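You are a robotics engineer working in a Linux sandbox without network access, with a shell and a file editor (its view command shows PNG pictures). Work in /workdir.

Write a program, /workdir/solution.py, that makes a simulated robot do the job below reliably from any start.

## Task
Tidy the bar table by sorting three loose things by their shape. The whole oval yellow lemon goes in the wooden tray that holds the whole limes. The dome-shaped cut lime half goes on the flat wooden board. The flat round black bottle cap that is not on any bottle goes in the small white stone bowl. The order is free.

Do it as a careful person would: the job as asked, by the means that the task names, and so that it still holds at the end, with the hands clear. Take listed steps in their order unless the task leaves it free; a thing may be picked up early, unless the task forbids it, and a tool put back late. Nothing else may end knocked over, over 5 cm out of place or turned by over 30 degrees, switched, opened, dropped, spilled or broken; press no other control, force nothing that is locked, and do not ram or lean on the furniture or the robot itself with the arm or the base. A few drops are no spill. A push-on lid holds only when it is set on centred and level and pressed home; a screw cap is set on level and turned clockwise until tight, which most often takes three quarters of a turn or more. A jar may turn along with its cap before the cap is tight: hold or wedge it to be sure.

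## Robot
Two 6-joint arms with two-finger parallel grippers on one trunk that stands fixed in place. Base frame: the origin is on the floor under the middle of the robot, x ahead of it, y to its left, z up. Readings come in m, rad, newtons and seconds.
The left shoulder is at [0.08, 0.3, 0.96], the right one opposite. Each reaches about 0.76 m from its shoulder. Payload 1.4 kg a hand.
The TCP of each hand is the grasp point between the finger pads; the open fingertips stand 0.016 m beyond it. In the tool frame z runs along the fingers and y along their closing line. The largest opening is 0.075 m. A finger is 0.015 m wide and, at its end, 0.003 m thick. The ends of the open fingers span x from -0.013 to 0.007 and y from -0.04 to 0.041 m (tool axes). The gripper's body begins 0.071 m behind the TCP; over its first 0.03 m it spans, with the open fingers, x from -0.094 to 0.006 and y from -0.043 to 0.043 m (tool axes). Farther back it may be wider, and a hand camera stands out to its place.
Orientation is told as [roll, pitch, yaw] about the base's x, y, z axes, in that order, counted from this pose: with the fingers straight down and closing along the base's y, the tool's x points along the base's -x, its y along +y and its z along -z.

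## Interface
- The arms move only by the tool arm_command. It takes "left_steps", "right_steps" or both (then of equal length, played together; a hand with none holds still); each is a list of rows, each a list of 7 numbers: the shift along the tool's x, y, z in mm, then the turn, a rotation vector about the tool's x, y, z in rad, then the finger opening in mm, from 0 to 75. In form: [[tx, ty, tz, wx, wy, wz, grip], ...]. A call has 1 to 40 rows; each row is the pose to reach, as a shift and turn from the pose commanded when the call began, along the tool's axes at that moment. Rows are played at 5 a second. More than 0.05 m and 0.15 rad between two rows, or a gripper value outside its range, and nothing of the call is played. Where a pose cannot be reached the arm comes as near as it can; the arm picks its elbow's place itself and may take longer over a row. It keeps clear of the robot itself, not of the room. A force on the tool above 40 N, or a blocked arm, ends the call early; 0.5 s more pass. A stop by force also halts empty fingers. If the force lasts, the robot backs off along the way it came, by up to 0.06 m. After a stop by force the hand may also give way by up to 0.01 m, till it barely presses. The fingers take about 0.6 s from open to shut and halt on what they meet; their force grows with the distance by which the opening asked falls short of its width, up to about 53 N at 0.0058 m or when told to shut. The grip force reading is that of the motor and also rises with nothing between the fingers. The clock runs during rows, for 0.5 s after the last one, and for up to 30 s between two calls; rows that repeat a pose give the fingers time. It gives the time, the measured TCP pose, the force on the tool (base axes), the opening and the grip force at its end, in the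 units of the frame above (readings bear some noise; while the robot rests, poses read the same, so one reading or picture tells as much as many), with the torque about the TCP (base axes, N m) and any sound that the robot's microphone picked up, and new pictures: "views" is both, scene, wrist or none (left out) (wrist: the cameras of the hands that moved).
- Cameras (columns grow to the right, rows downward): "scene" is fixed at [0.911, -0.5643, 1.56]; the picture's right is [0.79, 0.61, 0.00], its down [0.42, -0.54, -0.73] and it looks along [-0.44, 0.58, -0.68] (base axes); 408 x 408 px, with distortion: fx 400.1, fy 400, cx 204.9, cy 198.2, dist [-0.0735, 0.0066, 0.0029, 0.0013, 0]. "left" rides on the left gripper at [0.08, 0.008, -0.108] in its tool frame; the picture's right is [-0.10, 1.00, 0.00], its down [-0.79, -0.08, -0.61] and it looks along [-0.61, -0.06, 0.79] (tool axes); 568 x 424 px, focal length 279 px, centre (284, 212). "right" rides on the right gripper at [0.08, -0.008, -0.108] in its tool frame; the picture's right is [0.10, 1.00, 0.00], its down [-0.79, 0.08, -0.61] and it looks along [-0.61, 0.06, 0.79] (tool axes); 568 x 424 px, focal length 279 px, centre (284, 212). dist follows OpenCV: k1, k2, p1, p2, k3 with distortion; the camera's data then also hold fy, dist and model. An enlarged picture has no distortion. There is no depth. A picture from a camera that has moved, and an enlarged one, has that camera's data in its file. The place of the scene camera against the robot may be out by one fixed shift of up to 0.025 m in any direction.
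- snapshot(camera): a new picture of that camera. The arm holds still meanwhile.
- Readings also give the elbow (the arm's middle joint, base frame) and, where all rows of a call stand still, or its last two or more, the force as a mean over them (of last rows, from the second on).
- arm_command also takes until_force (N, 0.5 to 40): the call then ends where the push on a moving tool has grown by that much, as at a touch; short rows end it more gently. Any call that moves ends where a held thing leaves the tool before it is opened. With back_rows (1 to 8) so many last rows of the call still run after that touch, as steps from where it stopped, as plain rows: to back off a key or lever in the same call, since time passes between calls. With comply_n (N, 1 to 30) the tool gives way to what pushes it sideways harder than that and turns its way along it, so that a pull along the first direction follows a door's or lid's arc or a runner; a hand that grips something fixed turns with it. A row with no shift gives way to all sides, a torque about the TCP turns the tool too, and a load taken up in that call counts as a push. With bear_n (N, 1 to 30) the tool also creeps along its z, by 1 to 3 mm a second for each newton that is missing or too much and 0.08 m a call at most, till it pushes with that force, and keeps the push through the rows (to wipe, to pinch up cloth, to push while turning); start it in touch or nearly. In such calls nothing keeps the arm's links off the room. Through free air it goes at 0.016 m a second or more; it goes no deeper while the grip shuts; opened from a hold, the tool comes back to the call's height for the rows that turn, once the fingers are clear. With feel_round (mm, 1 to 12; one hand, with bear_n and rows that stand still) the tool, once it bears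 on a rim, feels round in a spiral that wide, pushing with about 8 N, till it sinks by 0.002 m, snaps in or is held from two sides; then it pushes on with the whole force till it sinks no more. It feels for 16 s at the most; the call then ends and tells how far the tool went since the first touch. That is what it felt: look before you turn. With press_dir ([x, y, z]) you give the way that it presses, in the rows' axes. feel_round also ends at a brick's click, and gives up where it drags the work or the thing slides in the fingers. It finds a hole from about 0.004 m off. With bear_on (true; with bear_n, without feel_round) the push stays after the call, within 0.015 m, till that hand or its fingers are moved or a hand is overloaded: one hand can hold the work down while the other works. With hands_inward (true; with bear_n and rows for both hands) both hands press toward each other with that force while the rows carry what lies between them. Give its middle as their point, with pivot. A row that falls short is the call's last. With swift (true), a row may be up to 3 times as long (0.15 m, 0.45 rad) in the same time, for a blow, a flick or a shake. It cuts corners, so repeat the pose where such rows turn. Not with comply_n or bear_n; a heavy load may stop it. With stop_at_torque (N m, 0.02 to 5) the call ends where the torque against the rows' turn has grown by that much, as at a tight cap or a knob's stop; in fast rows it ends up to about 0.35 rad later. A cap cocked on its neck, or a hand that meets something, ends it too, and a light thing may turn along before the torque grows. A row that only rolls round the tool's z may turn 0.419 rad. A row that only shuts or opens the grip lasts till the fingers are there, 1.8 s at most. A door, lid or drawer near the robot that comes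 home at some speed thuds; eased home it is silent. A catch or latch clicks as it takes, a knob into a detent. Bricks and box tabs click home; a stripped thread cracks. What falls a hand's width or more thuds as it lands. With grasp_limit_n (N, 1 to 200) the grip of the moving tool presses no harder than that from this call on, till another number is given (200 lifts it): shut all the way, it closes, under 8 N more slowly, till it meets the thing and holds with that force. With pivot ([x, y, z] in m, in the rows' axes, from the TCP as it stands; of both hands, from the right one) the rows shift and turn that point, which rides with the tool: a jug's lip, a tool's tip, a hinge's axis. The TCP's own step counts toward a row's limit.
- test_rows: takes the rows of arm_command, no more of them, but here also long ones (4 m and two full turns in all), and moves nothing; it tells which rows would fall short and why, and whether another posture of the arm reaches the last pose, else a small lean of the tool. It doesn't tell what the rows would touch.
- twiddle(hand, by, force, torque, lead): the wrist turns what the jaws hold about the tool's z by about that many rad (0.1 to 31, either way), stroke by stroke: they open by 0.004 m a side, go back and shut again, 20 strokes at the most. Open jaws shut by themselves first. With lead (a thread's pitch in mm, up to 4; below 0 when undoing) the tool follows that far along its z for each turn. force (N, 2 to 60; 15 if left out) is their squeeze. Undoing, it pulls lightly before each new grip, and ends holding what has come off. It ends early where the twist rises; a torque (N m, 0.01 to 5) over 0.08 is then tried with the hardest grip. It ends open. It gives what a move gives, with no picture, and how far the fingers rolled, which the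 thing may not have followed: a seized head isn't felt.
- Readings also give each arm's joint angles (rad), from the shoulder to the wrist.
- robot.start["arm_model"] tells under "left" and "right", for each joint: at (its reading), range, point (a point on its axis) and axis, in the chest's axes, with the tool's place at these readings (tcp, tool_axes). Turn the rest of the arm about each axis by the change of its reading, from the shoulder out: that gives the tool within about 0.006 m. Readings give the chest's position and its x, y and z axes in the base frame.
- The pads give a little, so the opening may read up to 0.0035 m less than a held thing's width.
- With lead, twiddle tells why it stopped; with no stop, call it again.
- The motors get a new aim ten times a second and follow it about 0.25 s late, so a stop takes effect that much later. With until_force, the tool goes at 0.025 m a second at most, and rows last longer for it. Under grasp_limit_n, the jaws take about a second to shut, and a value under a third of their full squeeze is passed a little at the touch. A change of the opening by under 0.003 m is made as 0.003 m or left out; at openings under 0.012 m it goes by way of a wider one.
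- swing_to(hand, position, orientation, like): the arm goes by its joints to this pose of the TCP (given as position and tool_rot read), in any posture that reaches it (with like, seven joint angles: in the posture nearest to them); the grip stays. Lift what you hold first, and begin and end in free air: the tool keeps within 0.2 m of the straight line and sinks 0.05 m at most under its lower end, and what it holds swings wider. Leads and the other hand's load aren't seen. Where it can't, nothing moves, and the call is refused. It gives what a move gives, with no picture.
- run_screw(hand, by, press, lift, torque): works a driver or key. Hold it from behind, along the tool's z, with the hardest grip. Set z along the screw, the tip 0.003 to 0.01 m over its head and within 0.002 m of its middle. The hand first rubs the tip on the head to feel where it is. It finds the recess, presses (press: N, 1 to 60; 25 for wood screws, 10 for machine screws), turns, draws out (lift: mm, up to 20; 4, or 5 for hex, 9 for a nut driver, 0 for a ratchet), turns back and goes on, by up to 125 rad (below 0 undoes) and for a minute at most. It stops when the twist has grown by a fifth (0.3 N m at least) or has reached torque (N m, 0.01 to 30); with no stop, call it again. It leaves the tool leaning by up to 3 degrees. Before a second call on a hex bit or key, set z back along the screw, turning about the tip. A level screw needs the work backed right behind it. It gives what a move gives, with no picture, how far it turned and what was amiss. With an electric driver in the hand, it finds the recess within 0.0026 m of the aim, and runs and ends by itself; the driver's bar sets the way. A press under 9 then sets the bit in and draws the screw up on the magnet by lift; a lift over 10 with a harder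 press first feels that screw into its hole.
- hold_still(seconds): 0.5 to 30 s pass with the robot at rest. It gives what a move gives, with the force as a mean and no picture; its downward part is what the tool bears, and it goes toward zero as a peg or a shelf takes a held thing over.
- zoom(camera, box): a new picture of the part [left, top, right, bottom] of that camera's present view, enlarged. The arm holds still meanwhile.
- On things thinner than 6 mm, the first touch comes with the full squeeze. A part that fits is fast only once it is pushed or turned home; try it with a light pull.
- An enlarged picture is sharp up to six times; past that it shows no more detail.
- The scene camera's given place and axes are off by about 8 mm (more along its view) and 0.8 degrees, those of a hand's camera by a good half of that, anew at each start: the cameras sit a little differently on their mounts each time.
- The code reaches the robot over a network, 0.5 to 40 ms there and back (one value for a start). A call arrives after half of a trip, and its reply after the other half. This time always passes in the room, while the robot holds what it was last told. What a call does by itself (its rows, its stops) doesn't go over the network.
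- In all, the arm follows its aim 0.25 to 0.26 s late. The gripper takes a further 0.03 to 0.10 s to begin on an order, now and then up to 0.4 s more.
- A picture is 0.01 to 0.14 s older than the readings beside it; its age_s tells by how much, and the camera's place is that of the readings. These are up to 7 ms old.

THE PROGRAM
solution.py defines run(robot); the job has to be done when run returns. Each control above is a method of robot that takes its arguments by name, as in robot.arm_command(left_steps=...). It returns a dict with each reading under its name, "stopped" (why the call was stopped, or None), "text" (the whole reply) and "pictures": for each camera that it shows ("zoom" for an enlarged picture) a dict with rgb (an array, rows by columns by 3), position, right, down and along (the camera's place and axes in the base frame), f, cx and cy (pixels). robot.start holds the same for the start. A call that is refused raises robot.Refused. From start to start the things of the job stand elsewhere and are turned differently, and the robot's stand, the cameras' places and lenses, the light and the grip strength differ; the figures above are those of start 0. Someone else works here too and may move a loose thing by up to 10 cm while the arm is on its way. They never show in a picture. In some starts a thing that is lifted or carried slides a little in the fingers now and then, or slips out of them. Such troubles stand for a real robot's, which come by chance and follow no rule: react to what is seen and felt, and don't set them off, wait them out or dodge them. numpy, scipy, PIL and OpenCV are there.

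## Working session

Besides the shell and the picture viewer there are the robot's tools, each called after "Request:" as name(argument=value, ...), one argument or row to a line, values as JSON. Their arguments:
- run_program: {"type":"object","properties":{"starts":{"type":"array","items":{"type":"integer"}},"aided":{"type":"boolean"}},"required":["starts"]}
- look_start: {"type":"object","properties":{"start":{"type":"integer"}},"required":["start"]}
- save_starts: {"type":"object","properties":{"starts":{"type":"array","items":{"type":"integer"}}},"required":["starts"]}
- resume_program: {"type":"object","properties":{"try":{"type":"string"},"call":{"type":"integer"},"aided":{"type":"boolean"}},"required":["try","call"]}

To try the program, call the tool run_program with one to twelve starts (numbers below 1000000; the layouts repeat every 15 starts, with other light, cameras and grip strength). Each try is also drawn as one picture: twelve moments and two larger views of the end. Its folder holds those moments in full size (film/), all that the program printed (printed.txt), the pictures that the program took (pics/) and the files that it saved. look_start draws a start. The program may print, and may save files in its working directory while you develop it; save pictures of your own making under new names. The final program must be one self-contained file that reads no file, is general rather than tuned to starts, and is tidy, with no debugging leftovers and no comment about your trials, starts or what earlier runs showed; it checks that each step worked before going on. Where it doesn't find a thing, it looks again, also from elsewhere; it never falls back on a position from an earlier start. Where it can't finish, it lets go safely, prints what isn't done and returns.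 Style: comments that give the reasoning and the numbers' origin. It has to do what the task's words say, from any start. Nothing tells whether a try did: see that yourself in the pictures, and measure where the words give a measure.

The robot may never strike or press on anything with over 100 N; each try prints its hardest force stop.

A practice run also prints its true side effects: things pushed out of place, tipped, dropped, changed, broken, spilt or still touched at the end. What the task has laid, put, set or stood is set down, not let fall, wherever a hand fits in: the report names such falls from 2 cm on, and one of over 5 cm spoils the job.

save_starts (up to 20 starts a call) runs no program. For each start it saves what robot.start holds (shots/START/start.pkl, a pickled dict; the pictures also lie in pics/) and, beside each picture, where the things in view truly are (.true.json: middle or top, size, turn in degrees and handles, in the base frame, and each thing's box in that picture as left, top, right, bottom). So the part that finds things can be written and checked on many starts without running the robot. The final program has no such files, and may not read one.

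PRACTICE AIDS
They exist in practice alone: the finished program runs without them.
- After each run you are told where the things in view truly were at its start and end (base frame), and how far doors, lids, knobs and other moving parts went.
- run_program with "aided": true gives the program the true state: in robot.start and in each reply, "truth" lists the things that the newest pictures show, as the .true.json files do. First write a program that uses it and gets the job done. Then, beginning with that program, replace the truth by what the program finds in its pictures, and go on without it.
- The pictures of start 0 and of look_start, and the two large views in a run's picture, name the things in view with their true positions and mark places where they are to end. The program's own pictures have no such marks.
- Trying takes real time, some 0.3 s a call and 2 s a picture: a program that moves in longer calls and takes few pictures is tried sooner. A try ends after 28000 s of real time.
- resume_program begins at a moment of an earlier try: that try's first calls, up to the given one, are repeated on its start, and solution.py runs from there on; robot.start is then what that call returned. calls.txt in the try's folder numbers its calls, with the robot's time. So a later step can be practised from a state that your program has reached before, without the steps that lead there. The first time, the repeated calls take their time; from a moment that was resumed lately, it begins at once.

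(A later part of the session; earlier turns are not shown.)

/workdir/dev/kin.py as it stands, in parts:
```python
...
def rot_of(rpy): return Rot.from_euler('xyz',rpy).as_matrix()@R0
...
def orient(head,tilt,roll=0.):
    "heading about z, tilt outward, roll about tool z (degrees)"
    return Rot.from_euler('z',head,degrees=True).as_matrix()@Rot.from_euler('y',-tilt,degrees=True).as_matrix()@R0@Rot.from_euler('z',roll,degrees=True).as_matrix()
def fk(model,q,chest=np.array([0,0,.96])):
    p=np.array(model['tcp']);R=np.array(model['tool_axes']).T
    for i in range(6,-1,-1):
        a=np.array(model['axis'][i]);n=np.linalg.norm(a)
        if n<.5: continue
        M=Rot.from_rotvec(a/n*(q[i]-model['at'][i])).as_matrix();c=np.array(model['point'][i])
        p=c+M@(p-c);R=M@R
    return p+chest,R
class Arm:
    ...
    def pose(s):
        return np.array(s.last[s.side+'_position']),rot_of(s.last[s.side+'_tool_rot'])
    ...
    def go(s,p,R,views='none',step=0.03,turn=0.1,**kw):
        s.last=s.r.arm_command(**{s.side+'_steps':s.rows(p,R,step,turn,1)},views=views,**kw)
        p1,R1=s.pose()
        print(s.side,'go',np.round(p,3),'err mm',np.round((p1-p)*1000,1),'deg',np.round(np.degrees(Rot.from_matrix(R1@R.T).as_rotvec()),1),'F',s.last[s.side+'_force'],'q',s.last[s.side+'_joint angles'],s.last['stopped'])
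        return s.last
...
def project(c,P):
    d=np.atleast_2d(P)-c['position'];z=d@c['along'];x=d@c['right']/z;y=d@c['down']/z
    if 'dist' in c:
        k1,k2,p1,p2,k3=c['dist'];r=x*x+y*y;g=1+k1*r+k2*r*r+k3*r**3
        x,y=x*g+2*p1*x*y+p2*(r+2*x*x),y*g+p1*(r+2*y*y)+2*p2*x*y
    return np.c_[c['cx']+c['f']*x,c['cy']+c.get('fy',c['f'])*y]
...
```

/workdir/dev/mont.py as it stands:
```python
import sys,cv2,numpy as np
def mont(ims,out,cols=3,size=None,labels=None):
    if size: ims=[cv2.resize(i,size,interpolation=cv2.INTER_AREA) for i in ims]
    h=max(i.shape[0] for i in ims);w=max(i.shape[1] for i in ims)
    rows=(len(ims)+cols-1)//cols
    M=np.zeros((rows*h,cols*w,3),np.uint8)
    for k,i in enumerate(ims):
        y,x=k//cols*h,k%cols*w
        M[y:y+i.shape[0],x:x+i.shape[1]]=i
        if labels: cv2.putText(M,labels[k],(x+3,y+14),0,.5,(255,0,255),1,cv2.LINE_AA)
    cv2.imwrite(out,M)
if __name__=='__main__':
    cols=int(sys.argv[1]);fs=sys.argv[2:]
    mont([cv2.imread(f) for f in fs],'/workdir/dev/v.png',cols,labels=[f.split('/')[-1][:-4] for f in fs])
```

Request:
run_program(
  starts=[18],
  aided=true,
)

```text
start 18: the program ran to its end; ended at 26 s after 24 calls; force stops 0; side effects: none; picture: runs/003_start18/film.png
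truly, at the start (base frame, m): lemon middle [0.464, -0.132, 0.928], turned 123.0 degrees; wooden fruit tray middle [0.65, -0.13, 0.917], turned 0.0 degrees; lime half middle [0.456, 0.045, 0.913], turned 130.0 degrees; wooden board middle [0.557, 0.357, 0.911], turned -99.0 degrees; whiskey cap middle [0.54, 0.055, 0.907], turned -70.0 degrees; white mortar middle [0.692, 0.04, 0.925], turned 100.0 degrees; lime middle [0.579, -0.163, 0.929], turned -82.0 degrees; lime middle [0.581, -0.088, 0.929], turned -92.0 degrees; lime middle [0.649, -0.165, 0.929], turned -82.0 degrees; lime middle [0.651, -0.09, 0.929], turned -92.0 degrees; tongs middle [0.745, -0.365, 0.915], turned -86.0 degrees
truly, at the end (base frame, m): lemon middle [0.464, -0.132, 0.928], turned 123.0 degrees; wooden fruit tray middle [0.65, -0.13, 0.917], turned 0.0 degrees; lime half middle [0.456, 0.045, 0.913], turned 130.0 degrees; wooden board middle [0.557, 0.357, 0.911], turned -99.0 degrees; whiskey cap middle [0.54, 0.055, 0.907], turned -70.0 degrees; white mortar middle [0.692, 0.04, 0.925], turned 100.0 degrees; lime middle [0.579, -0.163, 0.929], turned -82.0 degrees; lime middle [0.581, -0.088, 0.929], turned -92.0 degrees; lime middle [0.649, -0.165, 0.929], turned -82.0 degrees; lime middle [0.651, -0.09, 0.929], turned -92.0 degrees
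left go [0.276 0.3   1.005] err mm [-1.7 -0.1 -3.4] deg [ 0.1  0.8 -0. ] F [-0.7, 0.6, -2.7] q [-0.002, -0.04, 0.0, 1.782, 1.41, 1.566, -0.005] None
right go [ 0.276 -0.302  1.005] err mm [-0.8  0.2 -3.2] deg [-0.   0.8  0. ] F [0.0, -0.3, -1.8] q [-0.003, -0.037, 0.0, 1.778, 1.41, 1.576, -0.005] None
left go [0.58 0.12 1.05] err mm [ 1.7  2.1 13. ] deg [-0.4 -1.3  0.6] F [5.8, -2.1, 4.9] q [0.328, 0.785, 0.0, 0.503, 1.131, 1.564, -0.01] None
left go [0.58 0.12 1.05] err mm [ -0.6   0.9 -16.5] deg [0.9 1.9 0.1] F [2.4, 0.3, -0.1] q [0.332, 0.782, 0.0, 0.609, 1.087, 1.564, -0.016] None
left go [0.58 0.12 1.05] err mm [ 1.4 -2.   5.9] deg [-0.  -0.4 -0.3] F [8.1, -3.1, 0.8] q [0.328, 0.239, 0.0, 1.883, -0.384, 1.545, -0.007] None
left go [0.58 0.12 1.05] err mm [-0.4 -1.5  0. ] deg [-0.  -0.4 -0.4] F [3.3, -0.4, -0.3] q [0.328, 0.239, 0.0, 1.906, -0.407, 1.545, -0.007] None
left go [0.58 0.12 1.05] err mm [-1.2  2.2 10.8] deg [-1.2 -1.   0.2] F [0.7, 0.0, 2.5] q [0.436, 0.264, 0.0, 2.028, -0.569, 1.66, -1.543] None
left go [0.58 0.12 1.05] err mm [-0.5  1.5  1.1] deg [ 0.2 -0.2 -0. ] F [-0.2, -0.2, 1.3] q [0.438, 0.279, 0.0, 2.033, -0.571, 1.658, -1.56] None
left go [0.58 0.12 1.05] err mm [-0.9 -0.9 -3.3] deg [0.4 0.3 0.1] F [-1.8, 0.9, 0.0] q [0.443, 0.288, 0.0, 2.033, -0.569, 1.667, -1.559] None
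left go [0.58 0.12 1.05] err mm [-0.4 -0.9 -3.3] deg [ 0.2  0.2 -0.3] F [-1.0, 1.0, 0.5] q [0.44, 0.288, 0.0, 2.033, -0.571, 1.655, -1.557] None
left go [0.58 0.12 1.05] err mm [ 1.5 -1.5 -9.9] deg [0.7 0.8 0.1] F [0.3, -0.4, -2.8] q [0.332, 0.258, 0.0, 1.899, -0.396, 1.555, -0.01] None
left go [0.58 0.12 1.05] err mm [ 0.5 -0.4 -1.5] deg [-0.2  0.3  0. ] F [-0.5, -0.6, -2.4] q [0.326, 0.244, 0.0, 1.897, -0.391, 1.548, 0.0] None
left go [0.45 0.3  1.05] err mm [-1.6 -1.8  7.7] deg [-1.1 -1.5 -0.2] F [-6.1, -2.1, -4.5] q [-0.005, 0.325, 0.0, 1.133, 1.307, 1.55, -0.002] None
```

```bash
cd /workdir; P=runs/003_start18/pics; python3 dev/mont.py 3 $P/*zoom.png; ls $P | grep png | tr '\n' ' '
```

```text
000_left.png 000_right.png 000_scene.png 006_zoom.png 007_left.png 010_zoom.png 011_left.png 015_zoom.png 016_left.png 019_zoom.png 020_left.png 024_zoom.png 025_left.png 027_zoom.png 
```

View /workdir/dev/v.png

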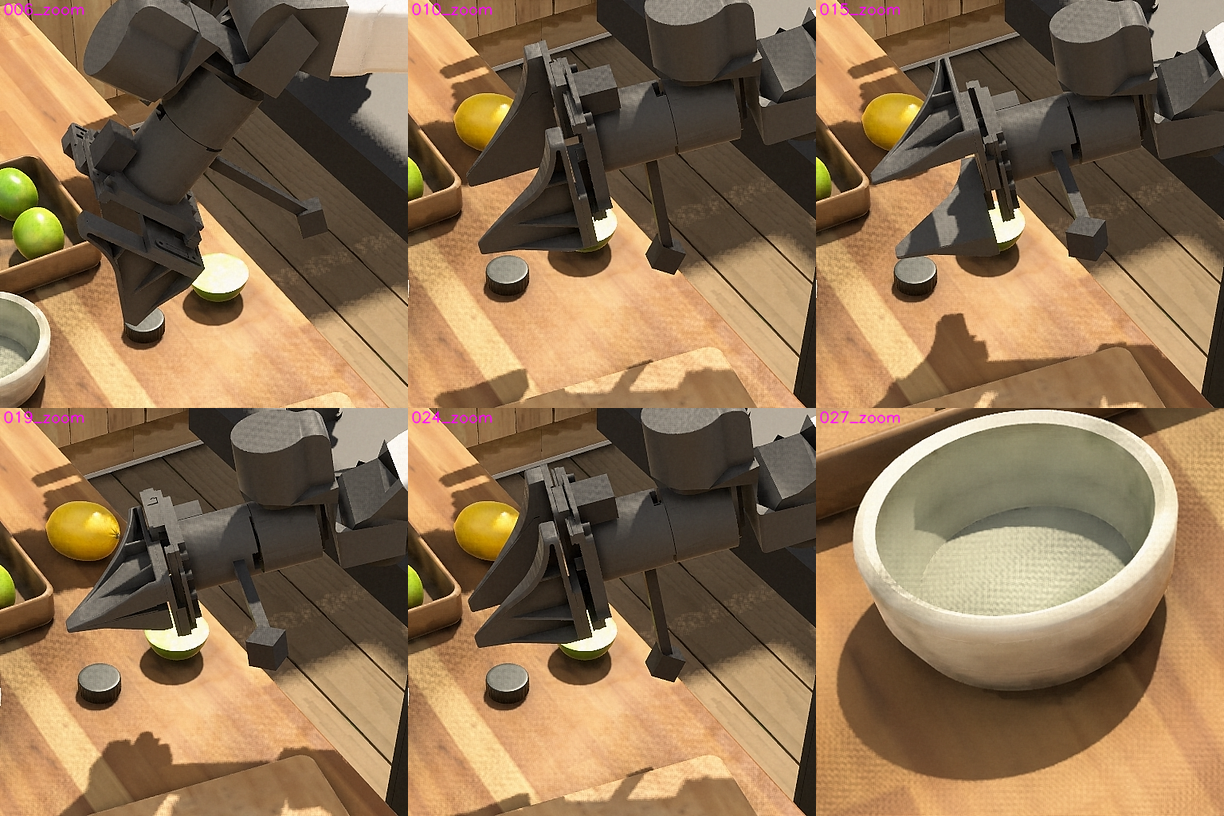

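```bash
cd /workdir; cat > dev/e3.py <<'E'
import pickle
def run(robot):
    L=Arm(robot,'left');Rr=Arm(robot,'right');log=[]
    for a,sg in((L,1),(Rr,-1)):
        p,R=a.pose()
        a.go(p+[-0.03,0,0.12],R)
    a=L
    p=np.array([0.57,0.05,1.0]);R=orient(-25,42,0)
    a.go(p,R,step=0.015,turn=.05)
    def show(tag):
        p1,R1=a.pose();print(tag,'t',a.last['t'],np.round((p1-p)*1000,1),np.round(np.degrees(Rot.from_matrix(R1@R.T).as_rotvec()),1),a.last['left_force'],a.last['left_joint angles'])
    for i in range(3):
        a.last=robot.hold_still(seconds=1);show('hold')
    tot=np.zeros(3)
    for d,n in(([0,0,-3],7),([0,0,3],10),([0,0,-3],5),([-3,0,0],5),([3,0,0],7),([0,3,0],5),([0,-3,0],7)):
        for i in range(n):
            tot+=d
            a.last=robot.arm_command(left_steps=[[*map(float,R.T@d),0,0,0,75]],views='none');show(str(tot))
    print(a.last['text'])
E
cat dev/kin.py dev/e3.py > solution.py
```

```text
(no output)
```

Request:
run_program(
  starts=[18],
)

```text
start 18: the program ran to its end; ended at 48 s after 52 calls; force stops 0; side effects: none; picture: runs/004_start18/film.png
truly, at the start (base frame, m): lemon middle [0.464, -0.132, 0.928], turned 123.0 degrees; wooden fruit tray middle [0.65, -0.13, 0.917], turned 0.0 degrees; lime half middle [0.456, 0.045, 0.913], turned 130.0 degrees; wooden board middle [0.557, 0.357, 0.911], turned -99.0 degrees; whiskey cap middle [0.54, 0.055, 0.907], turned -70.0 degrees; white mortar middle [0.692, 0.04, 0.925], turned 100.0 degrees; lime middle [0.579, -0.163, 0.929], turned -82.0 degrees; lime middle [0.581, -0.088, 0.929], turned -92.0 degrees; lime middle [0.649, -0.165, 0.929], turned -82.0 degrees; lime middle [0.651, -0.09, 0.929], turned -92.0 degrees; tongs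 middle [0.745, -0.365, 0.915], turned -86.0 degrees
truly, at the end (base frame, m): wooden fruit tray middle [0.65, -0.13, 0.917], turned 0.0 degrees; lime half middle [0.456, 0.045, 0.913], turned 130.0 degrees; wooden board middle [0.557, 0.357, 0.911], turned -99.0 degrees; whiskey cap middle [0.54, 0.055, 0.907], turned -70.0 degrees; white mortar middle [0.692, 0.04, 0.925], turned 100.0 degrees; lime middle [0.581, -0.088, 0.929], turned -92.0 degrees; lime middle [0.651, -0.09, 0.929], turned -92.0 degrees; lime middle [0.579, -0.163, 0.929], turned -82.0 degrees; lime middle [0.649, -0.165, 0.929], turned -82.0 degrees; spirit measure middle [0.9, -0.2, 0.944], turned -90.0 degrees; tongs middle [0.745, -0.365, 0.915], turned -86.0 degrees
0.1] [-10.5, 4.9, -5.7] [0.463, 0.695, 0.0, 0.925, 0.766, 1.592, 0.017]
[ 3.  0. -6.] t 38.1 [ 3.8 -2.3  5.9] [-0.5 -1.3  0. ] [-8.7, 2.7, -5.4] [0.461, 0.71, 0.0, 0.899, 0.775, 1.59, 0.016]
[ 6.  0. -6.] t 38.8 [ 6.7 -1.3  6.4] [-0.4 -1.3  0.2] [-10.4, 4.3, -5.1] [0.457, 0.726, 0.0, 0.871, 0.789, 1.59, 0.014]
[ 6.  3. -6.] t 39.5 [7.8 1.  6.6] [-0.4 -1.3  0.2] [0.8, -1.2, 1.3] [0.452, 0.724, 0.0, 0.871, 0.789, 1.587, 0.01]
[ 6.  6. -6.] t 40.3 [7.8 3.9 3.2] [-0.1 -1.   0.2] [1.9, -1.9, 1.2] [0.447, 0.724, 0.0, 0.881, 0.787, 1.583, 0.007]
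[ 6.  9. -6.] t 41.0 [ 7.6  6.7 -0.4] [ 0.1 -0.5  0.2] [3.6, -2.7, 1.8] [0.442, 0.724, 0.0, 0.892, 0.785, 1.58, 0.003]
[ 6. 12. -6.] t 41.7 [ 7.7  9.7 -5.6] [ 0.3 -0.   0.2] [4.8, -3.5, 1.8] [0.436, 0.724, 0.0, 0.909, 0.778, 1.576, -0.002]
[ 6. 15. -6.] t 42.4 [ 7.5 12.8 -6.3] [0.3 0.  0.2] [7.2, -4.1, 2.6] [0.431, 0.717, 0.0, 0.922, 0.773, 1.573, -0.005]
[ 6. 12. -6.] t 43.2 [ 6.9 11.9 -6.3] [0.3 0.  0.2] [2.2, -1.5, 1.1] [0.433, 0.717, 0.0, 0.922, 0.773, 1.574, -0.005]
[ 6.  9. -6.] t 43.9 [ 8.   9.9 -2.2] [ 0.1 -0.5  0. ] [-3.0, 1.3, -2.2] [0.435, 0.717, 0.0, 0.909, 0.775, 1.574, -0.003]
[ 6.  6. -6.] t 44.6 [8.7 8.4 0.8] [-0.  -0.7  0. ] [-3.5, 3.3, -3.1] [0.436, 0.717, 0.0, 0.901, 0.777, 1.574, -0.003]
[ 6.  3. -6.] t 45.3 [7.9 4.6 4.7] [-0.2 -1.2 -0.3] [-5.0, 3.1, -3.0] [0.445, 0.717, 0.0, 0.888, 0.78, 1.576, -0.002]
[ 6.  0. -6.] t 46.1 [8.5 1.  5.6] [-0.4 -1.3 -0.4] [-8.9, 5.4, -3.8] [0.45, 0.726, 0.0, 0.873, 0.785, 1.58, 0.002]
[ 6. -3. -6.] t 46.8 [ 8.7 -1.8  5.5] [-0.4 -1.3 -0.4] [-10.7, 6.3, -5.3] [0.456, 0.735, 0.0, 0.857, 0.792, 1.583, 0.007]
[ 6. -6. -6.] t 47.5 [ 8.  -4.1  5.7] [-0.4 -1.3 -0.3] [-9.3, 6.1, -3.7] [0.459, 0.74, 0.0, 0.848, 0.798, 1.587, 0.01]
t: 47.5
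left_position: [0.578, 0.0459, 1.0057]
left_tool_rot: [0.005, -0.756, -0.445]
left_force: [-9.3, 6.1, -3.7]
left_moment: [-0.01, -0.01, -0.08]
left_width: 0.075
left_gripper_force: 0.0
left_joint angles: [0.459, 0.74, 0.0, 0.848, 0.798, 1.587, 0.01]
left_elbow: [0.2371, 0.2119, 1.1551]
right_position: [0.2763, -0.3016, 1.0031]
right_tool_rot: [-0.005, 0.002, 0.002]
right_force: [0.6, -0.2, -1.0]
right_moment: [-0.02, -0.04, -0.01]
right_width: 0.075
right_gripper_force: 0.0
right_joint angles: [-0.002, -0.04, 0.0, 1.773, 1.41, 1.576, -0.005]
right_elbow: [0.069, -0.2999, 1.2238]
left joints allow a turn about the tool's z of: [2.094, -2.094]
chest position: [0.0001, 0.0001, 0.9599]
chest axes: [[1.0, 0.0, 0.0], [0.0, 1.0, 0.0], [0.0, 0.0, 1.0]]
```

```bash
cd /workdir; cat $(ls -d runs/* | tail -1)/printed.txt | head -54
```

```text
left go [0.276 0.3   1.005] err mm [-1.7 -0.1 -3.4] deg [ 0.1  0.8 -0. ] F [-0.7, 0.6, -2.7] q [-0.002, -0.04, 0.0, 1.782, 1.41, 1.566, -0.005] None
right go [ 0.276 -0.302  1.005] err mm [-0.8  0.2 -3.2] deg [-0.   0.8  0. ] F [0.0, -0.3, -1.8] q [-0.003, -0.037, 0.0, 1.778, 1.41, 1.576, -0.005] None
left go [0.57 0.05 1.  ] err mm [ 1.2  2.  12.3] deg [-0.4 -0.9  0.4] F [-0.1, -0.3, 1.8] q [0.454, 0.703, 0.0, 0.881, 0.806, 1.585, 0.017] None
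hold t 10.9 [ 1.2  1.8 12.1] [-0.4 -0.9  0.4] [-5.2, 2.4, -0.5] [0.456, 0.703, 0.0, 0.881, 0.806, 1.585, 0.017]
hold t 12.4 [ 1.2  1.7 12.1] [-0.4 -0.9  0.4] [-3.9, 2.6, -1.7] [0.456, 0.703, 0.0, 0.881, 0.806, 1.585, 0.017]
hold t 13.9 [ 1.2  1.6 12.1] [-0.4 -0.9  0.3] [-4.3, 2.7, -1.4] [0.456, 0.703, 0.0, 0.881, 0.806, 1.585, 0.017]
[ 0.  0. -3.] t 14.8 [1.7 1.3 7.6] [-0.4 -0.8  0.3] [-3.5, 1.2, -1.0] [0.456, 0.703, 0.0, 0.897, 0.792, 1.585, 0.017]
[ 0.  0. -6.] t 15.5 [2.1 1.1 5.2] [-0.4 -0.8  0.3] [-3.2, 2.2, -0.6] [0.456, 0.705, 0.0, 0.908, 0.782, 1.585, 0.017]
[ 0.  0. -9.] t 16.2 [2.6 0.5 2.5] [-0.4 -0.8  0.3] [3.0, -0.7, 2.5] [0.456, 0.703, 0.0, 0.918, 0.771, 1.585, 0.017]
[  0.   0. -12.] t 17.0 [ 1.9  1.1 -4.6] [-0.2 -0.3  0.2] [1.1, -0.5, 0.6] [0.456, 0.703, 0.0, 0.942, 0.756, 1.585, 0.017]
[  0.   0. -15.] t 17.7 [ 2.   0.7 -9.3] [-0.2 -0.2  0.2] [6.6, -2.6, 1.5] [0.456, 0.703, 0.0, 0.962, 0.738, 1.585, 0.019]
[  0.   0. -18.] t 18.4 [  1.6   1.1 -14.8] [-0.1  0.   0.2] [5.5, -3.1, 1.6] [0.456, 0.703, 0.0, 0.981, 0.724, 1.585, 0.019]
[  0.   0. -21.] t 19.1 [  2.4   0.7 -17.3] [-0.1 -0.2  0.3] [6.2, -2.3, 2.6] [0.456, 0.703, 0.0, 0.991, 0.71, 1.585, 0.017]
[  0.   0. -18.] t 19.9 [  2.1   0.5 -17.8] [-0.1 -0.1  0.1] [1.5, 0.3, -0.8] [0.456, 0.703, 0.0, 0.993, 0.71, 1.585, 0.017]
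[  0.   0. -15.] t 20.6 [  2.2   0.4 -14.7] [-0.1 -0.1  0.1] [-7.3, 4.3, -4.7] [0.456, 0.703, 0.0, 0.981, 0.721, 1.585, 0.017]
[  0.   0. -12.] t 21.3 [  2.    0.6 -11. ] [-0.1 -0.2  0.2] [-10.0, 6.0, -4.6] [0.456, 0.703, 0.0, 0.967, 0.735, 1.587, 0.017]
[ 0.  0. -9.] t 22.0 [ 2.5  0.5 -4.8] [-0.3 -0.5  0.1] [2.7, -0.9, -1.3] [0.456, 0.703, 0.0, 0.946, 0.749, 1.587, 0.017]
[ 0.  0. -6.] t 22.8 [2.2 0.6 0.1] [-0.3 -0.6  0.2] [-3.8, 2.0, -2.6] [0.456, 0.703, 0.0, 0.929, 0.764, 1.585, 0.017]
[ 0.  0. -3.] t 23.5 [2.1 0.4 4.5] [-0.5 -0.8  0.1] [-5.3, 2.8, -4.5] [0.456, 0.703, 0.0, 0.911, 0.778, 1.585, 0.017]
[0. 0. 0.] t 24.2 [1.9 0.6 8.4] [-0.5 -0.9  0.2] [-4.5, 3.5, -3.1] [0.456, 0.703, 0.0, 0.897, 0.791, 1.585, 0.017]
[0. 0. 3.] t 24.9 [ 1.7  1.4 12.7] [-0.6 -1.1  0.1] [-5.4, 3.0, -2.5] [0.456, 0.703, 0.0, 0.88, 0.805, 1.585, 0.017]
[0. 0. 6.] t 25.7 [ 1.3  1.6 17.4] [-0.6 -1.2  0.1] [-1.4, 1.5, -0.1] [0.456, 0.703, 0.0, 0.862, 0.819, 1.585, 0.016]
[0. 0. 9.] t 26.4 [ 0.6  1.5 20.9] [-0.7 -1.2  0.1] [-6.6, 3.5, -4.8] [0.456, 0.703, 0.0, 0.848, 0.833, 1.585, 0.017]
[0. 0. 6.] t 27.1 [ 0.7  1.5 20.9] [-0.7 -1.2  0.1] [-0.9, 1.7, 0.9] [0.456, 0.703, 0.0, 0.848, 0.833, 1.585, 0.016]
[0. 0. 3.] t 27.8 [ 1.1  2.5 16.1] [-0.5 -1.   0.2] [-6.0, 2.2, -1.9] [0.454, 0.705, 0.0, 0.864, 0.82, 1.585, 0.016]
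[0. 0. 0.] t 28.6 [ 0.7  0.8 12. ] [-0.4 -0.9  0.2] [-5.6, 3.6, -1.9] [0.457, 0.705, 0.0, 0.88, 0.808, 1.587, 0.017]
[ 0.  0. -3.] t 29.3 [1.1 0.9 7.9] [-0.3 -0.7  0.2] [2.3, -2.1, 2.9] [0.456, 0.703, 0.0, 0.897, 0.794, 1.585, 0.017]
[ 0.  0. -6.] t 30.0 [1.5 0.4 4.3] [-0.3 -0.7  0.1] [1.6, -0.4, 1.9] [0.457, 0.703, 0.0, 0.909, 0.782, 1.587, 0.017]
[-3.  0. -6.] t 30.8 [-0.8  0.8 -5.3] [0.1 0.2 0.1] [-1.4, 2.1, -1.0] [0.459, 0.703, 0.0, 0.942, 0.766, 1.587, 0.017]
[-6.  0. -6.] t 31.6 [-3.1  0.9 -4.9] [ 0.2  0.1 -0. ] [8.9, -4.3, 3.5] [0.461, 0.693, 0.0, 0.956, 0.763, 1.587, 0.017]
[-9.  0. -6.] t 32.3 [-6.   0.7 -5.8] [ 0.2  0.1 -0.1] [7.7, -3.2, 2.7] [0.463, 0.677, 0.0, 0.984, 0.75, 1.588, 0.017]
[-12.   0.  -6.] t 33.0 [-8.9  0.7 -5.4] [ 0.3  0.1 -0.1] [6.7, -2.8, 1.5] [0.466, 0.663, 0.0, 1.009, 0.74, 1.592, 0.017]
[-15.   0.  -6.] t 33.7 [-12.6   1.3  -6. ] [ 0.3  0.2 -0.3] [6.9, -2.5, 2.5] [0.469, 0.646, 0.0, 1.04, 0.728, 1.592, 0.017]
[-12.   0.  -6.] t 34.5 [-11.5   1.1  -3.9] [ 0.1 -0.2 -0.2] [-2.5, 1.5, -2.0] [0.468, 0.646, 0.0, 1.031, 0.73, 1.592, 0.017]
[-9.  0. -6.] t 35.2 [-7.7 -0.1  4.6] [-0.3 -1.2 -0.2] [-11.5, 6.1, -4.7] [0.468, 0.648, 0.0, 1.007, 0.733, 1.592, 0.017]
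[-6.  0. -6.] t 35.9 [-4.1  0.   5.5] [-0.4 -1.4 -0. ] [-9.2, 3.9, -4.3] [0.464, 0.663, 0.0, 0.977, 0.744, 1.592, 0.017]
[-3.  0. -6.] t 36.6 [-1.2 -1.   6.1] [-0.5 -1.4 -0.1] [-7.5, 3.7, -2.6] [0.463, 0.681, 0.0, 0.949, 0.754, 1.592, 0.017]
[ 0.  0. -6.] t 37.4 [ 0.6 -2.   5.9] [-0.4 -1.3 -0.1] [-10.5, 4.9, -5.7] [0.463, 0.695, 0.0, 0.925, 0.766, 1.592, 0.017]
[ 3.  0. -6.] t 38.1 [ 3.8 -2.3  5.9] [-0.5 -1.3  0. ] [-8.7, 2.7, -5.4] [0.461, 0.71, 0.0, 0.899, 0.775, 1.59, 0.016]
[ 6.  0. -6.] t 38.8 [ 6.7 -1.3  6.4] [-0.4 -1.3  0.2] [-10.4, 4.3, -5.1] [0.457, 0.726, 0.0, 0.871, 0.789, 1.59, 0.014]
[ 6.  3. -6.] t 39.5 [7.8 1.  6.6] [-0.4 -1.3  0.2] [0.8, -1.2, 1.3] [0.452, 0.724, 0.0, 0.871, 0.789, 1.587, 0.01]
[ 6.  6. -6.] t 40.3 [7.8 3.9 3.2] [-0.1 -1.   0.2] [1.9, -1.9, 1.2] [0.447, 0.724, 0.0, 0.881, 0.787, 1.583, 0.007]
[ 6.  9. -6.] t 41.0 [ 7.6  6.7 -0.4] [ 0.1 -0.5  0.2] [3.6, -2.7, 1.8] [0.442, 0.724, 0.0, 0.892, 0.785, 1.58, 0.003]
[ 6. 12. -6.] t 41.7 [ 7.7  9.7 -5.6] [ 0.3 -0.   0.2] [4.8, -3.5, 1.8] [0.436, 0.724, 0.0, 0.909, 0.778, 1.576, -0.002]
[ 6. 15. -6.] t 42.4 [ 7.5 12.8 -6.3] [0.3 0.  0.2] [7.2, -4.1, 2.6] [0.431, 0.717, 0.0, 0.922, 0.773, 1.573, -0.005]
[ 6. 12. -6.] t 43.2 [ 6.9 11.9 -6.3] [0.3 0.  0.2] [2.2, -1.5, 1.1] [0.433, 0.717, 0.0, 0.922, 0.773, 1.574, -0.005]
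[ 6.  9. -6.] t 43.9 [ 8.   9.9 -2.2] [ 0.1 -0.5  0. ] [-3.0, 1.3, -2.2] [0.435, 0.717, 0.0, 0.909, 0.775, 1.574, -0.003]
[ 6.  6. -6.] t 44.6 [8.7 8.4 0.8] [-0.  -0.7  0. ] [-3.5, 3.3, -3.1] [0.436, 0.717, 0.0, 0.901, 0.777, 1.574, -0.003]
[ 6.  3. -6.] t 45.3 [7.9 4.6 4.7] [-0.2 -1.2 -0.3] [-5.0, 3.1, -3.0] [0.445, 0.717, 0.0, 0.888, 0.78, 1.576, -0.002]
[ 6.  0. -6.] t 46.1 [8.5 1.  5.6] [-0.4 -1.3 -0.4] [-8.9, 5.4, -3.8] [0.45, 0.726, 0.0, 0.873, 0.785, 1.58, 0.002]
[ 6. -3. -6.] t 46.8 [ 8.7 -1.8  5.5] [-0.4 -1.3 -0.4] [-10.7, 6.3, -5.3] [0.456, 0.735, 0.0, 0.857, 0.792, 1.583, 0.007]
[ 6. -6. -6.] t 47.5 [ 8.  -4.1  5.7] [-0.4 -1.3 -0.3] [-9.3, 6.1, -3.7] [0.459, 0.74, 0.0, 0.848, 0.798, 1.587, 0.01]
t: 47.5
left_position: [0.578, 0.0459, 1.0057]
```

```bash
cd /workdir; cat >> dev/kin.py <<'E'
def ik(side,p,R):
    p=np.array(p,float);R=np.array(R,float)
    if side=='left':
        M=np.array([1.,-1,1]);p=p*M;R=R*M[:,None]*M
    x,z=R[...,0],R[...,2]
    W=p-0.0428*x-0.167*z-[0.06,-0.3,0.96]
    az=np.arctan2(W[...,1],W[...,0]);c,s=np.cos(az),np.sin(az)
    un=lambda v:np.stack([c*v[...,0]+s*v[...,1],c*v[...,1]-s*v[...,0],v[...,2]],-1)
    x,z,W=un(x),un(z),un(W)
    phi=np.arctan2(z[...,0],z[...,2])%(2*np.pi)
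    x0=np.stack([np.cos(phi),0*phi,-np.sin(phi)],-1);y0=np.cross(z,x0)
    roll=np.arctan2((x*y0).sum(-1),(x*x0).sum(-1))
    r=W[...,0]-0.02-0.074*np.sin(phi);h=W[...,2]-0.074*np.cos(phi)
    a,b=0.264,0.2522;d=np.hypot(r,h)
    bend=np.arccos(np.clip((d*d-a*a-b*b)/(2*a*b),-1,1))
    q2=np.arctan2(r,h)-np.arctan2(b*np.sin(bend),a+b*np.cos(bend));q4=bend+0.24
    return np.stack([az,q2,q4,phi-q2-q4,np.pi/2-np.arcsin(z[...,1]),roll],-1),a+b-d
E
cat > dev/a3.py <<'E'
import sys,re;sys.path.insert(0,'dev')
from kin import *
import pickle
s=pickle.load(open('shots/18/start.pkl','rb'))
for side in('left','right'):
    m=s['arm_model'][side]
    for q in ([0.3,.5,0,1.,.7,1.2,.8],[-.3,.9,0,.5,.2,1.9,-1.5]):
        p,R=fk(m,q);print(q,np.round(ik(side,p,R)[0],3))
p=np.array([0.57,0.05,1.0]);R=orient(-25,42,0)
prev=None
for l in open('runs/004_start18/printed.txt'):
    if l.startswith('['):
        g=re.findall(r'\[([^\]]*)\]',l)
        tot=np.array(g[0].split(),float);q=np.delete(np.array(g[4].split(','),float),2)
        qc=ik('left',p+tot/1000,R)[0]
        if prev is not None: print(tot,np.round((qc-prev)*1000).astype(int)[:4],np.round((q-qc)*1000).astype(int))
        prev=qc
E
python3 dev/a3.py
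```

```text
[0.3, 0.5, 0, 1.0, 0.7, 1.2, 0.8] [0.301 0.493 1.011 0.696 1.201 0.801]
[-0.3, 0.9, 0, 0.5, 0.2, 1.9, -1.5] [-0.302  0.887  0.525  0.188  1.898 -1.5  ]
[0.3, 0.5, 0, 1.0, 0.7, 1.2, 0.8] [0.301 0.493 1.01  0.696 1.201 0.801]
[-0.3, 0.9, 0, 0.5, 0.2, 1.9, -1.5] [-0.302  0.887  0.525  0.189  1.898 -1.5  ]
[ 0.  0. -6.] [  0  -3  17 -14] [ -3   8 -50  28  -1   0]
[ 0.  0. -9.] [  0  -3  16 -14] [ -3   9 -56  30  -1   0]
[  0.   0. -12.] [  0  -2  16 -14] [ -3  11 -48  29  -1   0]
[  0.   0. -15.] [  0  -2  15 -13] [ -3  13 -43  24  -1   2]
[  0.   0. -18.] [  0  -2  15 -13] [ -3  15 -39  24  -1   2]
[  0.   0. -21.] [  0  -2  15 -13] [ -3  16 -44  22  -1   0]
[  0.   0. -18.] [  0   2 -15  13] [ -3  15 -27  10  -1   0]
[  0.   0. -15.] [  0   2 -15  13] [ -3  13 -24   7  -1   0]
[  0.   0. -12.] [  0   2 -15  13] [ -3  11 -23   8   1   0]
[ 0.  0. -9.] [  0   2 -16  14] [ -3   9 -28   8   1   0]
[ 0.  0. -6.] [  0   3 -16  14] [ -3   6 -29  10  -1   0]
[ 0.  0. -3.] [  0   3 -17  14] [ -3   3 -30  10  -1   0]
[0. 0. 0.] [  0   3 -17  14] [ -3   0 -26   8  -1   0]
[0. 0. 3.] [  0   3 -18  15] [ -3  -3 -25   8  -1   0]
[0. 0. 6.] [  0   4 -19  15] [ -3  -7 -25   7  -1  -1]
[0. 0. 9.] [  0   4 -19  15] [ -3 -11 -19   6  -1   0]
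[0. 0. 6.] [  0  -4  19 -15] [ -3  -7 -39  21  -1  -1]
[0. 0. 3.] [  0  -4  19 -15] [ -5  -1 -41  23  -1  -1]
[0. 0. 0.] [  0  -3  18 -15] [ -2   2 -43  25   1   0]
[ 0.  0. -3.] [  0  -3  17 -14] [ -3   3 -44  26  -1   0]
[ 0.  0. -6.] [  0  -3  17 -14] [ -2   6 -49  28   1   0]
[-3.  0. -6.] [  3 -15  25 -10] [ -3  21 -41  22  -1  -2]
[-6.  0. -6.] [  3 -15  24 -10] [ -3  26 -51  28  -3  -4]
[-9.  0. -6.] [  3 -14  24  -9] [ -4  24 -47  25  -3  -6]
[-12.   0.  -6.] [  3 -14  23  -9] [ -4  24 -45  24  -1  -8]
[-15.   0.  -6.] [  3 -14  22  -8] [ -4  21 -36  20  -3 -10]
[-12.   0.  -6.] [ -3  14 -22   8] [ -2   7 -23  14  -1  -8]
[-9.  0. -6.] [ -3  14 -23   9] [  1  -5 -24   8   1  -6]
[-6.  0. -6.] [ -3  14 -24   9] [  0  -4 -30   9   2  -4]
[-3.  0. -6.] [ -3  15 -24  10] [  1  -1 -34  10   4  -2]
[ 0.  0. -6.] [ -3  15 -25  10] [  4  -2 -33  12   6   0]
[ 3.  0. -6.] [ -3  16 -26  11] [  5  -2 -32  10   6   1]
[ 6.  0. -6.] [ -3  16 -27  11] [  3  -2 -33  13   8   1]
[ 6.  3. -6.] [-5 -8 13 -6] [  4   3 -47  18   8   1]
[ 6.  6. -6.] [-6 -8 13 -5] [  4  11 -50  22   8   2]
[ 6.  9. -6.] [-6 -7 13 -5] [  5  19 -51  25   9   2]
[ 6. 12. -6.] [-6 -7 12 -5] [  5  26 -46  23   8   2]
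[ 6. 15. -6.] [-6 -7 12 -5] [  5  26 -45  23   9   3]
[ 6. 12. -6.] [  6   7 -12   5] [  2  19 -33  18   6  -1]
[ 6.  9. -6.] [  6   7 -12   5] [ -2  12 -34  15   3  -4]
[ 6.  6. -6.] [  6   7 -13   5] [ -7   4 -30  12  -1  -8]
[ 6.  3. -6.] [  6   8 -13   5] [ -3  -4 -30   9  -3 -11]
[ 6.  0. -6.] [  5   8 -13   6] [ -4  -2 -31   9  -2 -11]
[ 6. -3. -6.] [  5   8 -14   6] [ -3  -1 -33  10  -3 -10]
[ 6. -6. -6.] [  5   8 -14   6] [ -5  -5 -28  10  -3 -11]
```

```bash
cd /workdir; sed -i 's/0.0428\*x-0.167\*z/0.044*x-0.1663*z/' dev/kin.py; cat > dev/a2.py <<'E'
import sys;sys.path.insert(0,'dev')
from kin import *
from mont import mont
import pickle
from scipy.optimize import least_squares
log=pickle.load(open('runs/003_start18/log.pkl','rb'))
def ring(c,r,n=90):
    t=np.linspace(0,2*np.pi,n);return np.array(c)+np.c_[r*np.cos(t),r*np.sin(t),0*t]
def draw(im,c,P,col,S=2):
    cv2.polylines(im,[np.int32(project(c,P)*S*16)],False,col,1,cv2.LINE_AA,4)
# scene camera shift from cap, seen in zooms
z=log[3][1]['pictures']['zoom']
print(project(z,[.54,.055,.914]),'cap seen at about (99,270)')
zm=log[5]['pictures']['zoom'];print(project(zm,[.692,.04,.949]),zm['f'],zm['cx'],zm['cy'])
# mortar: clicked points
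outer=np.array([[38,130],[361,88],[230,1],[190,226]])
im=cv2.resize(zm['rgb'][...,::-1],None,fx=2,fy=2,interpolation=cv2.INTER_CUBIC)
sh=np.array([199,113])-project(zm,[.692,.04,.949])[0];zm=dict(zm);zm['cx']+=sh[0];zm['cy']+=sh[1]-3
for r,h in((.0625,.945),(.054,.949),(.043,.908),(.045,.91),(.05,.91),(.04,.9)):
    draw(im,zm,ring([.692,.04,h],r),(255,0,0) if h>.94 else (0,0,255) if h==.908 else (255,0,255))
ims=[im]
for k,tip in((1,[74,252]),(2,[80,256])):
    r,z,_=log[k];z=dict(z['pictures']['zoom']);p=np.array(r['left_position']);R=rot_of(r['left_tool_rot']);w=r['left_width']/2
    T=lambda a:p+np.array(a)@R.T
    F=lambda s:[[-.013,s*w,.016],[.007,s*w,.016],[.006,s*(w+.021),-.057],[.006,s*w,-.057],[.007,s*w,.016],[-.013,s*w,.016],[-.04,s*w,-.035],[-.08,s*w,-.057],[-.08,s*(w+.01),-.057],[.006,s*(w+.021),-.057]]
    u=project(z,T([[.007,w,.016],[.007,-w,.016]]));print(u)
    sh=np.array(tip)-u[np.argmax(u[:,1])];z['cx']+=sh[0];z['cy']+=sh[1];print(sh)
    im=cv2.resize(z['rgb'][...,::-1],None,fx=2,fy=2,interpolation=cv2.INTER_CUBIC)
    for s in(1,-1): draw(im,z,T(F(s)),(0,255,0))
    for zz in(-.071,-.1): draw(im,z,T([[.006,.043,zz],[-.094,.043,zz],[-.094,-.043,zz],[.006,-.043,zz],[.006,.043,zz]]),(0,255,255))
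    c=np.array([.08,.008,-.108]);draw(im,z,T([[-.044,0,-.125],c,c+.02*np.array([-.61,-.06,.79])]),(0,0,255))
    ims.append(im[50:650])
mont([ims[0][:600],ims[1][:,:700],ims[2][:,:700]],'dev/v.png',3)
E
python3 dev/a2.py
```

```text
[[102.61301818 296.02271041]] cap seen at about (99,270)
[[200.14554133 163.4712704 ]] 2493.9 729.4 0.1
[[ 72.04789149 278.88530815]
 [ 62.7788244  213.14863568]]
[  1.95210851 -26.88530815]
[[ 55.71239243 207.50607179]
 [ 79.40459475 281.62662744]]
[  0.59540525 -25.62662744]
```

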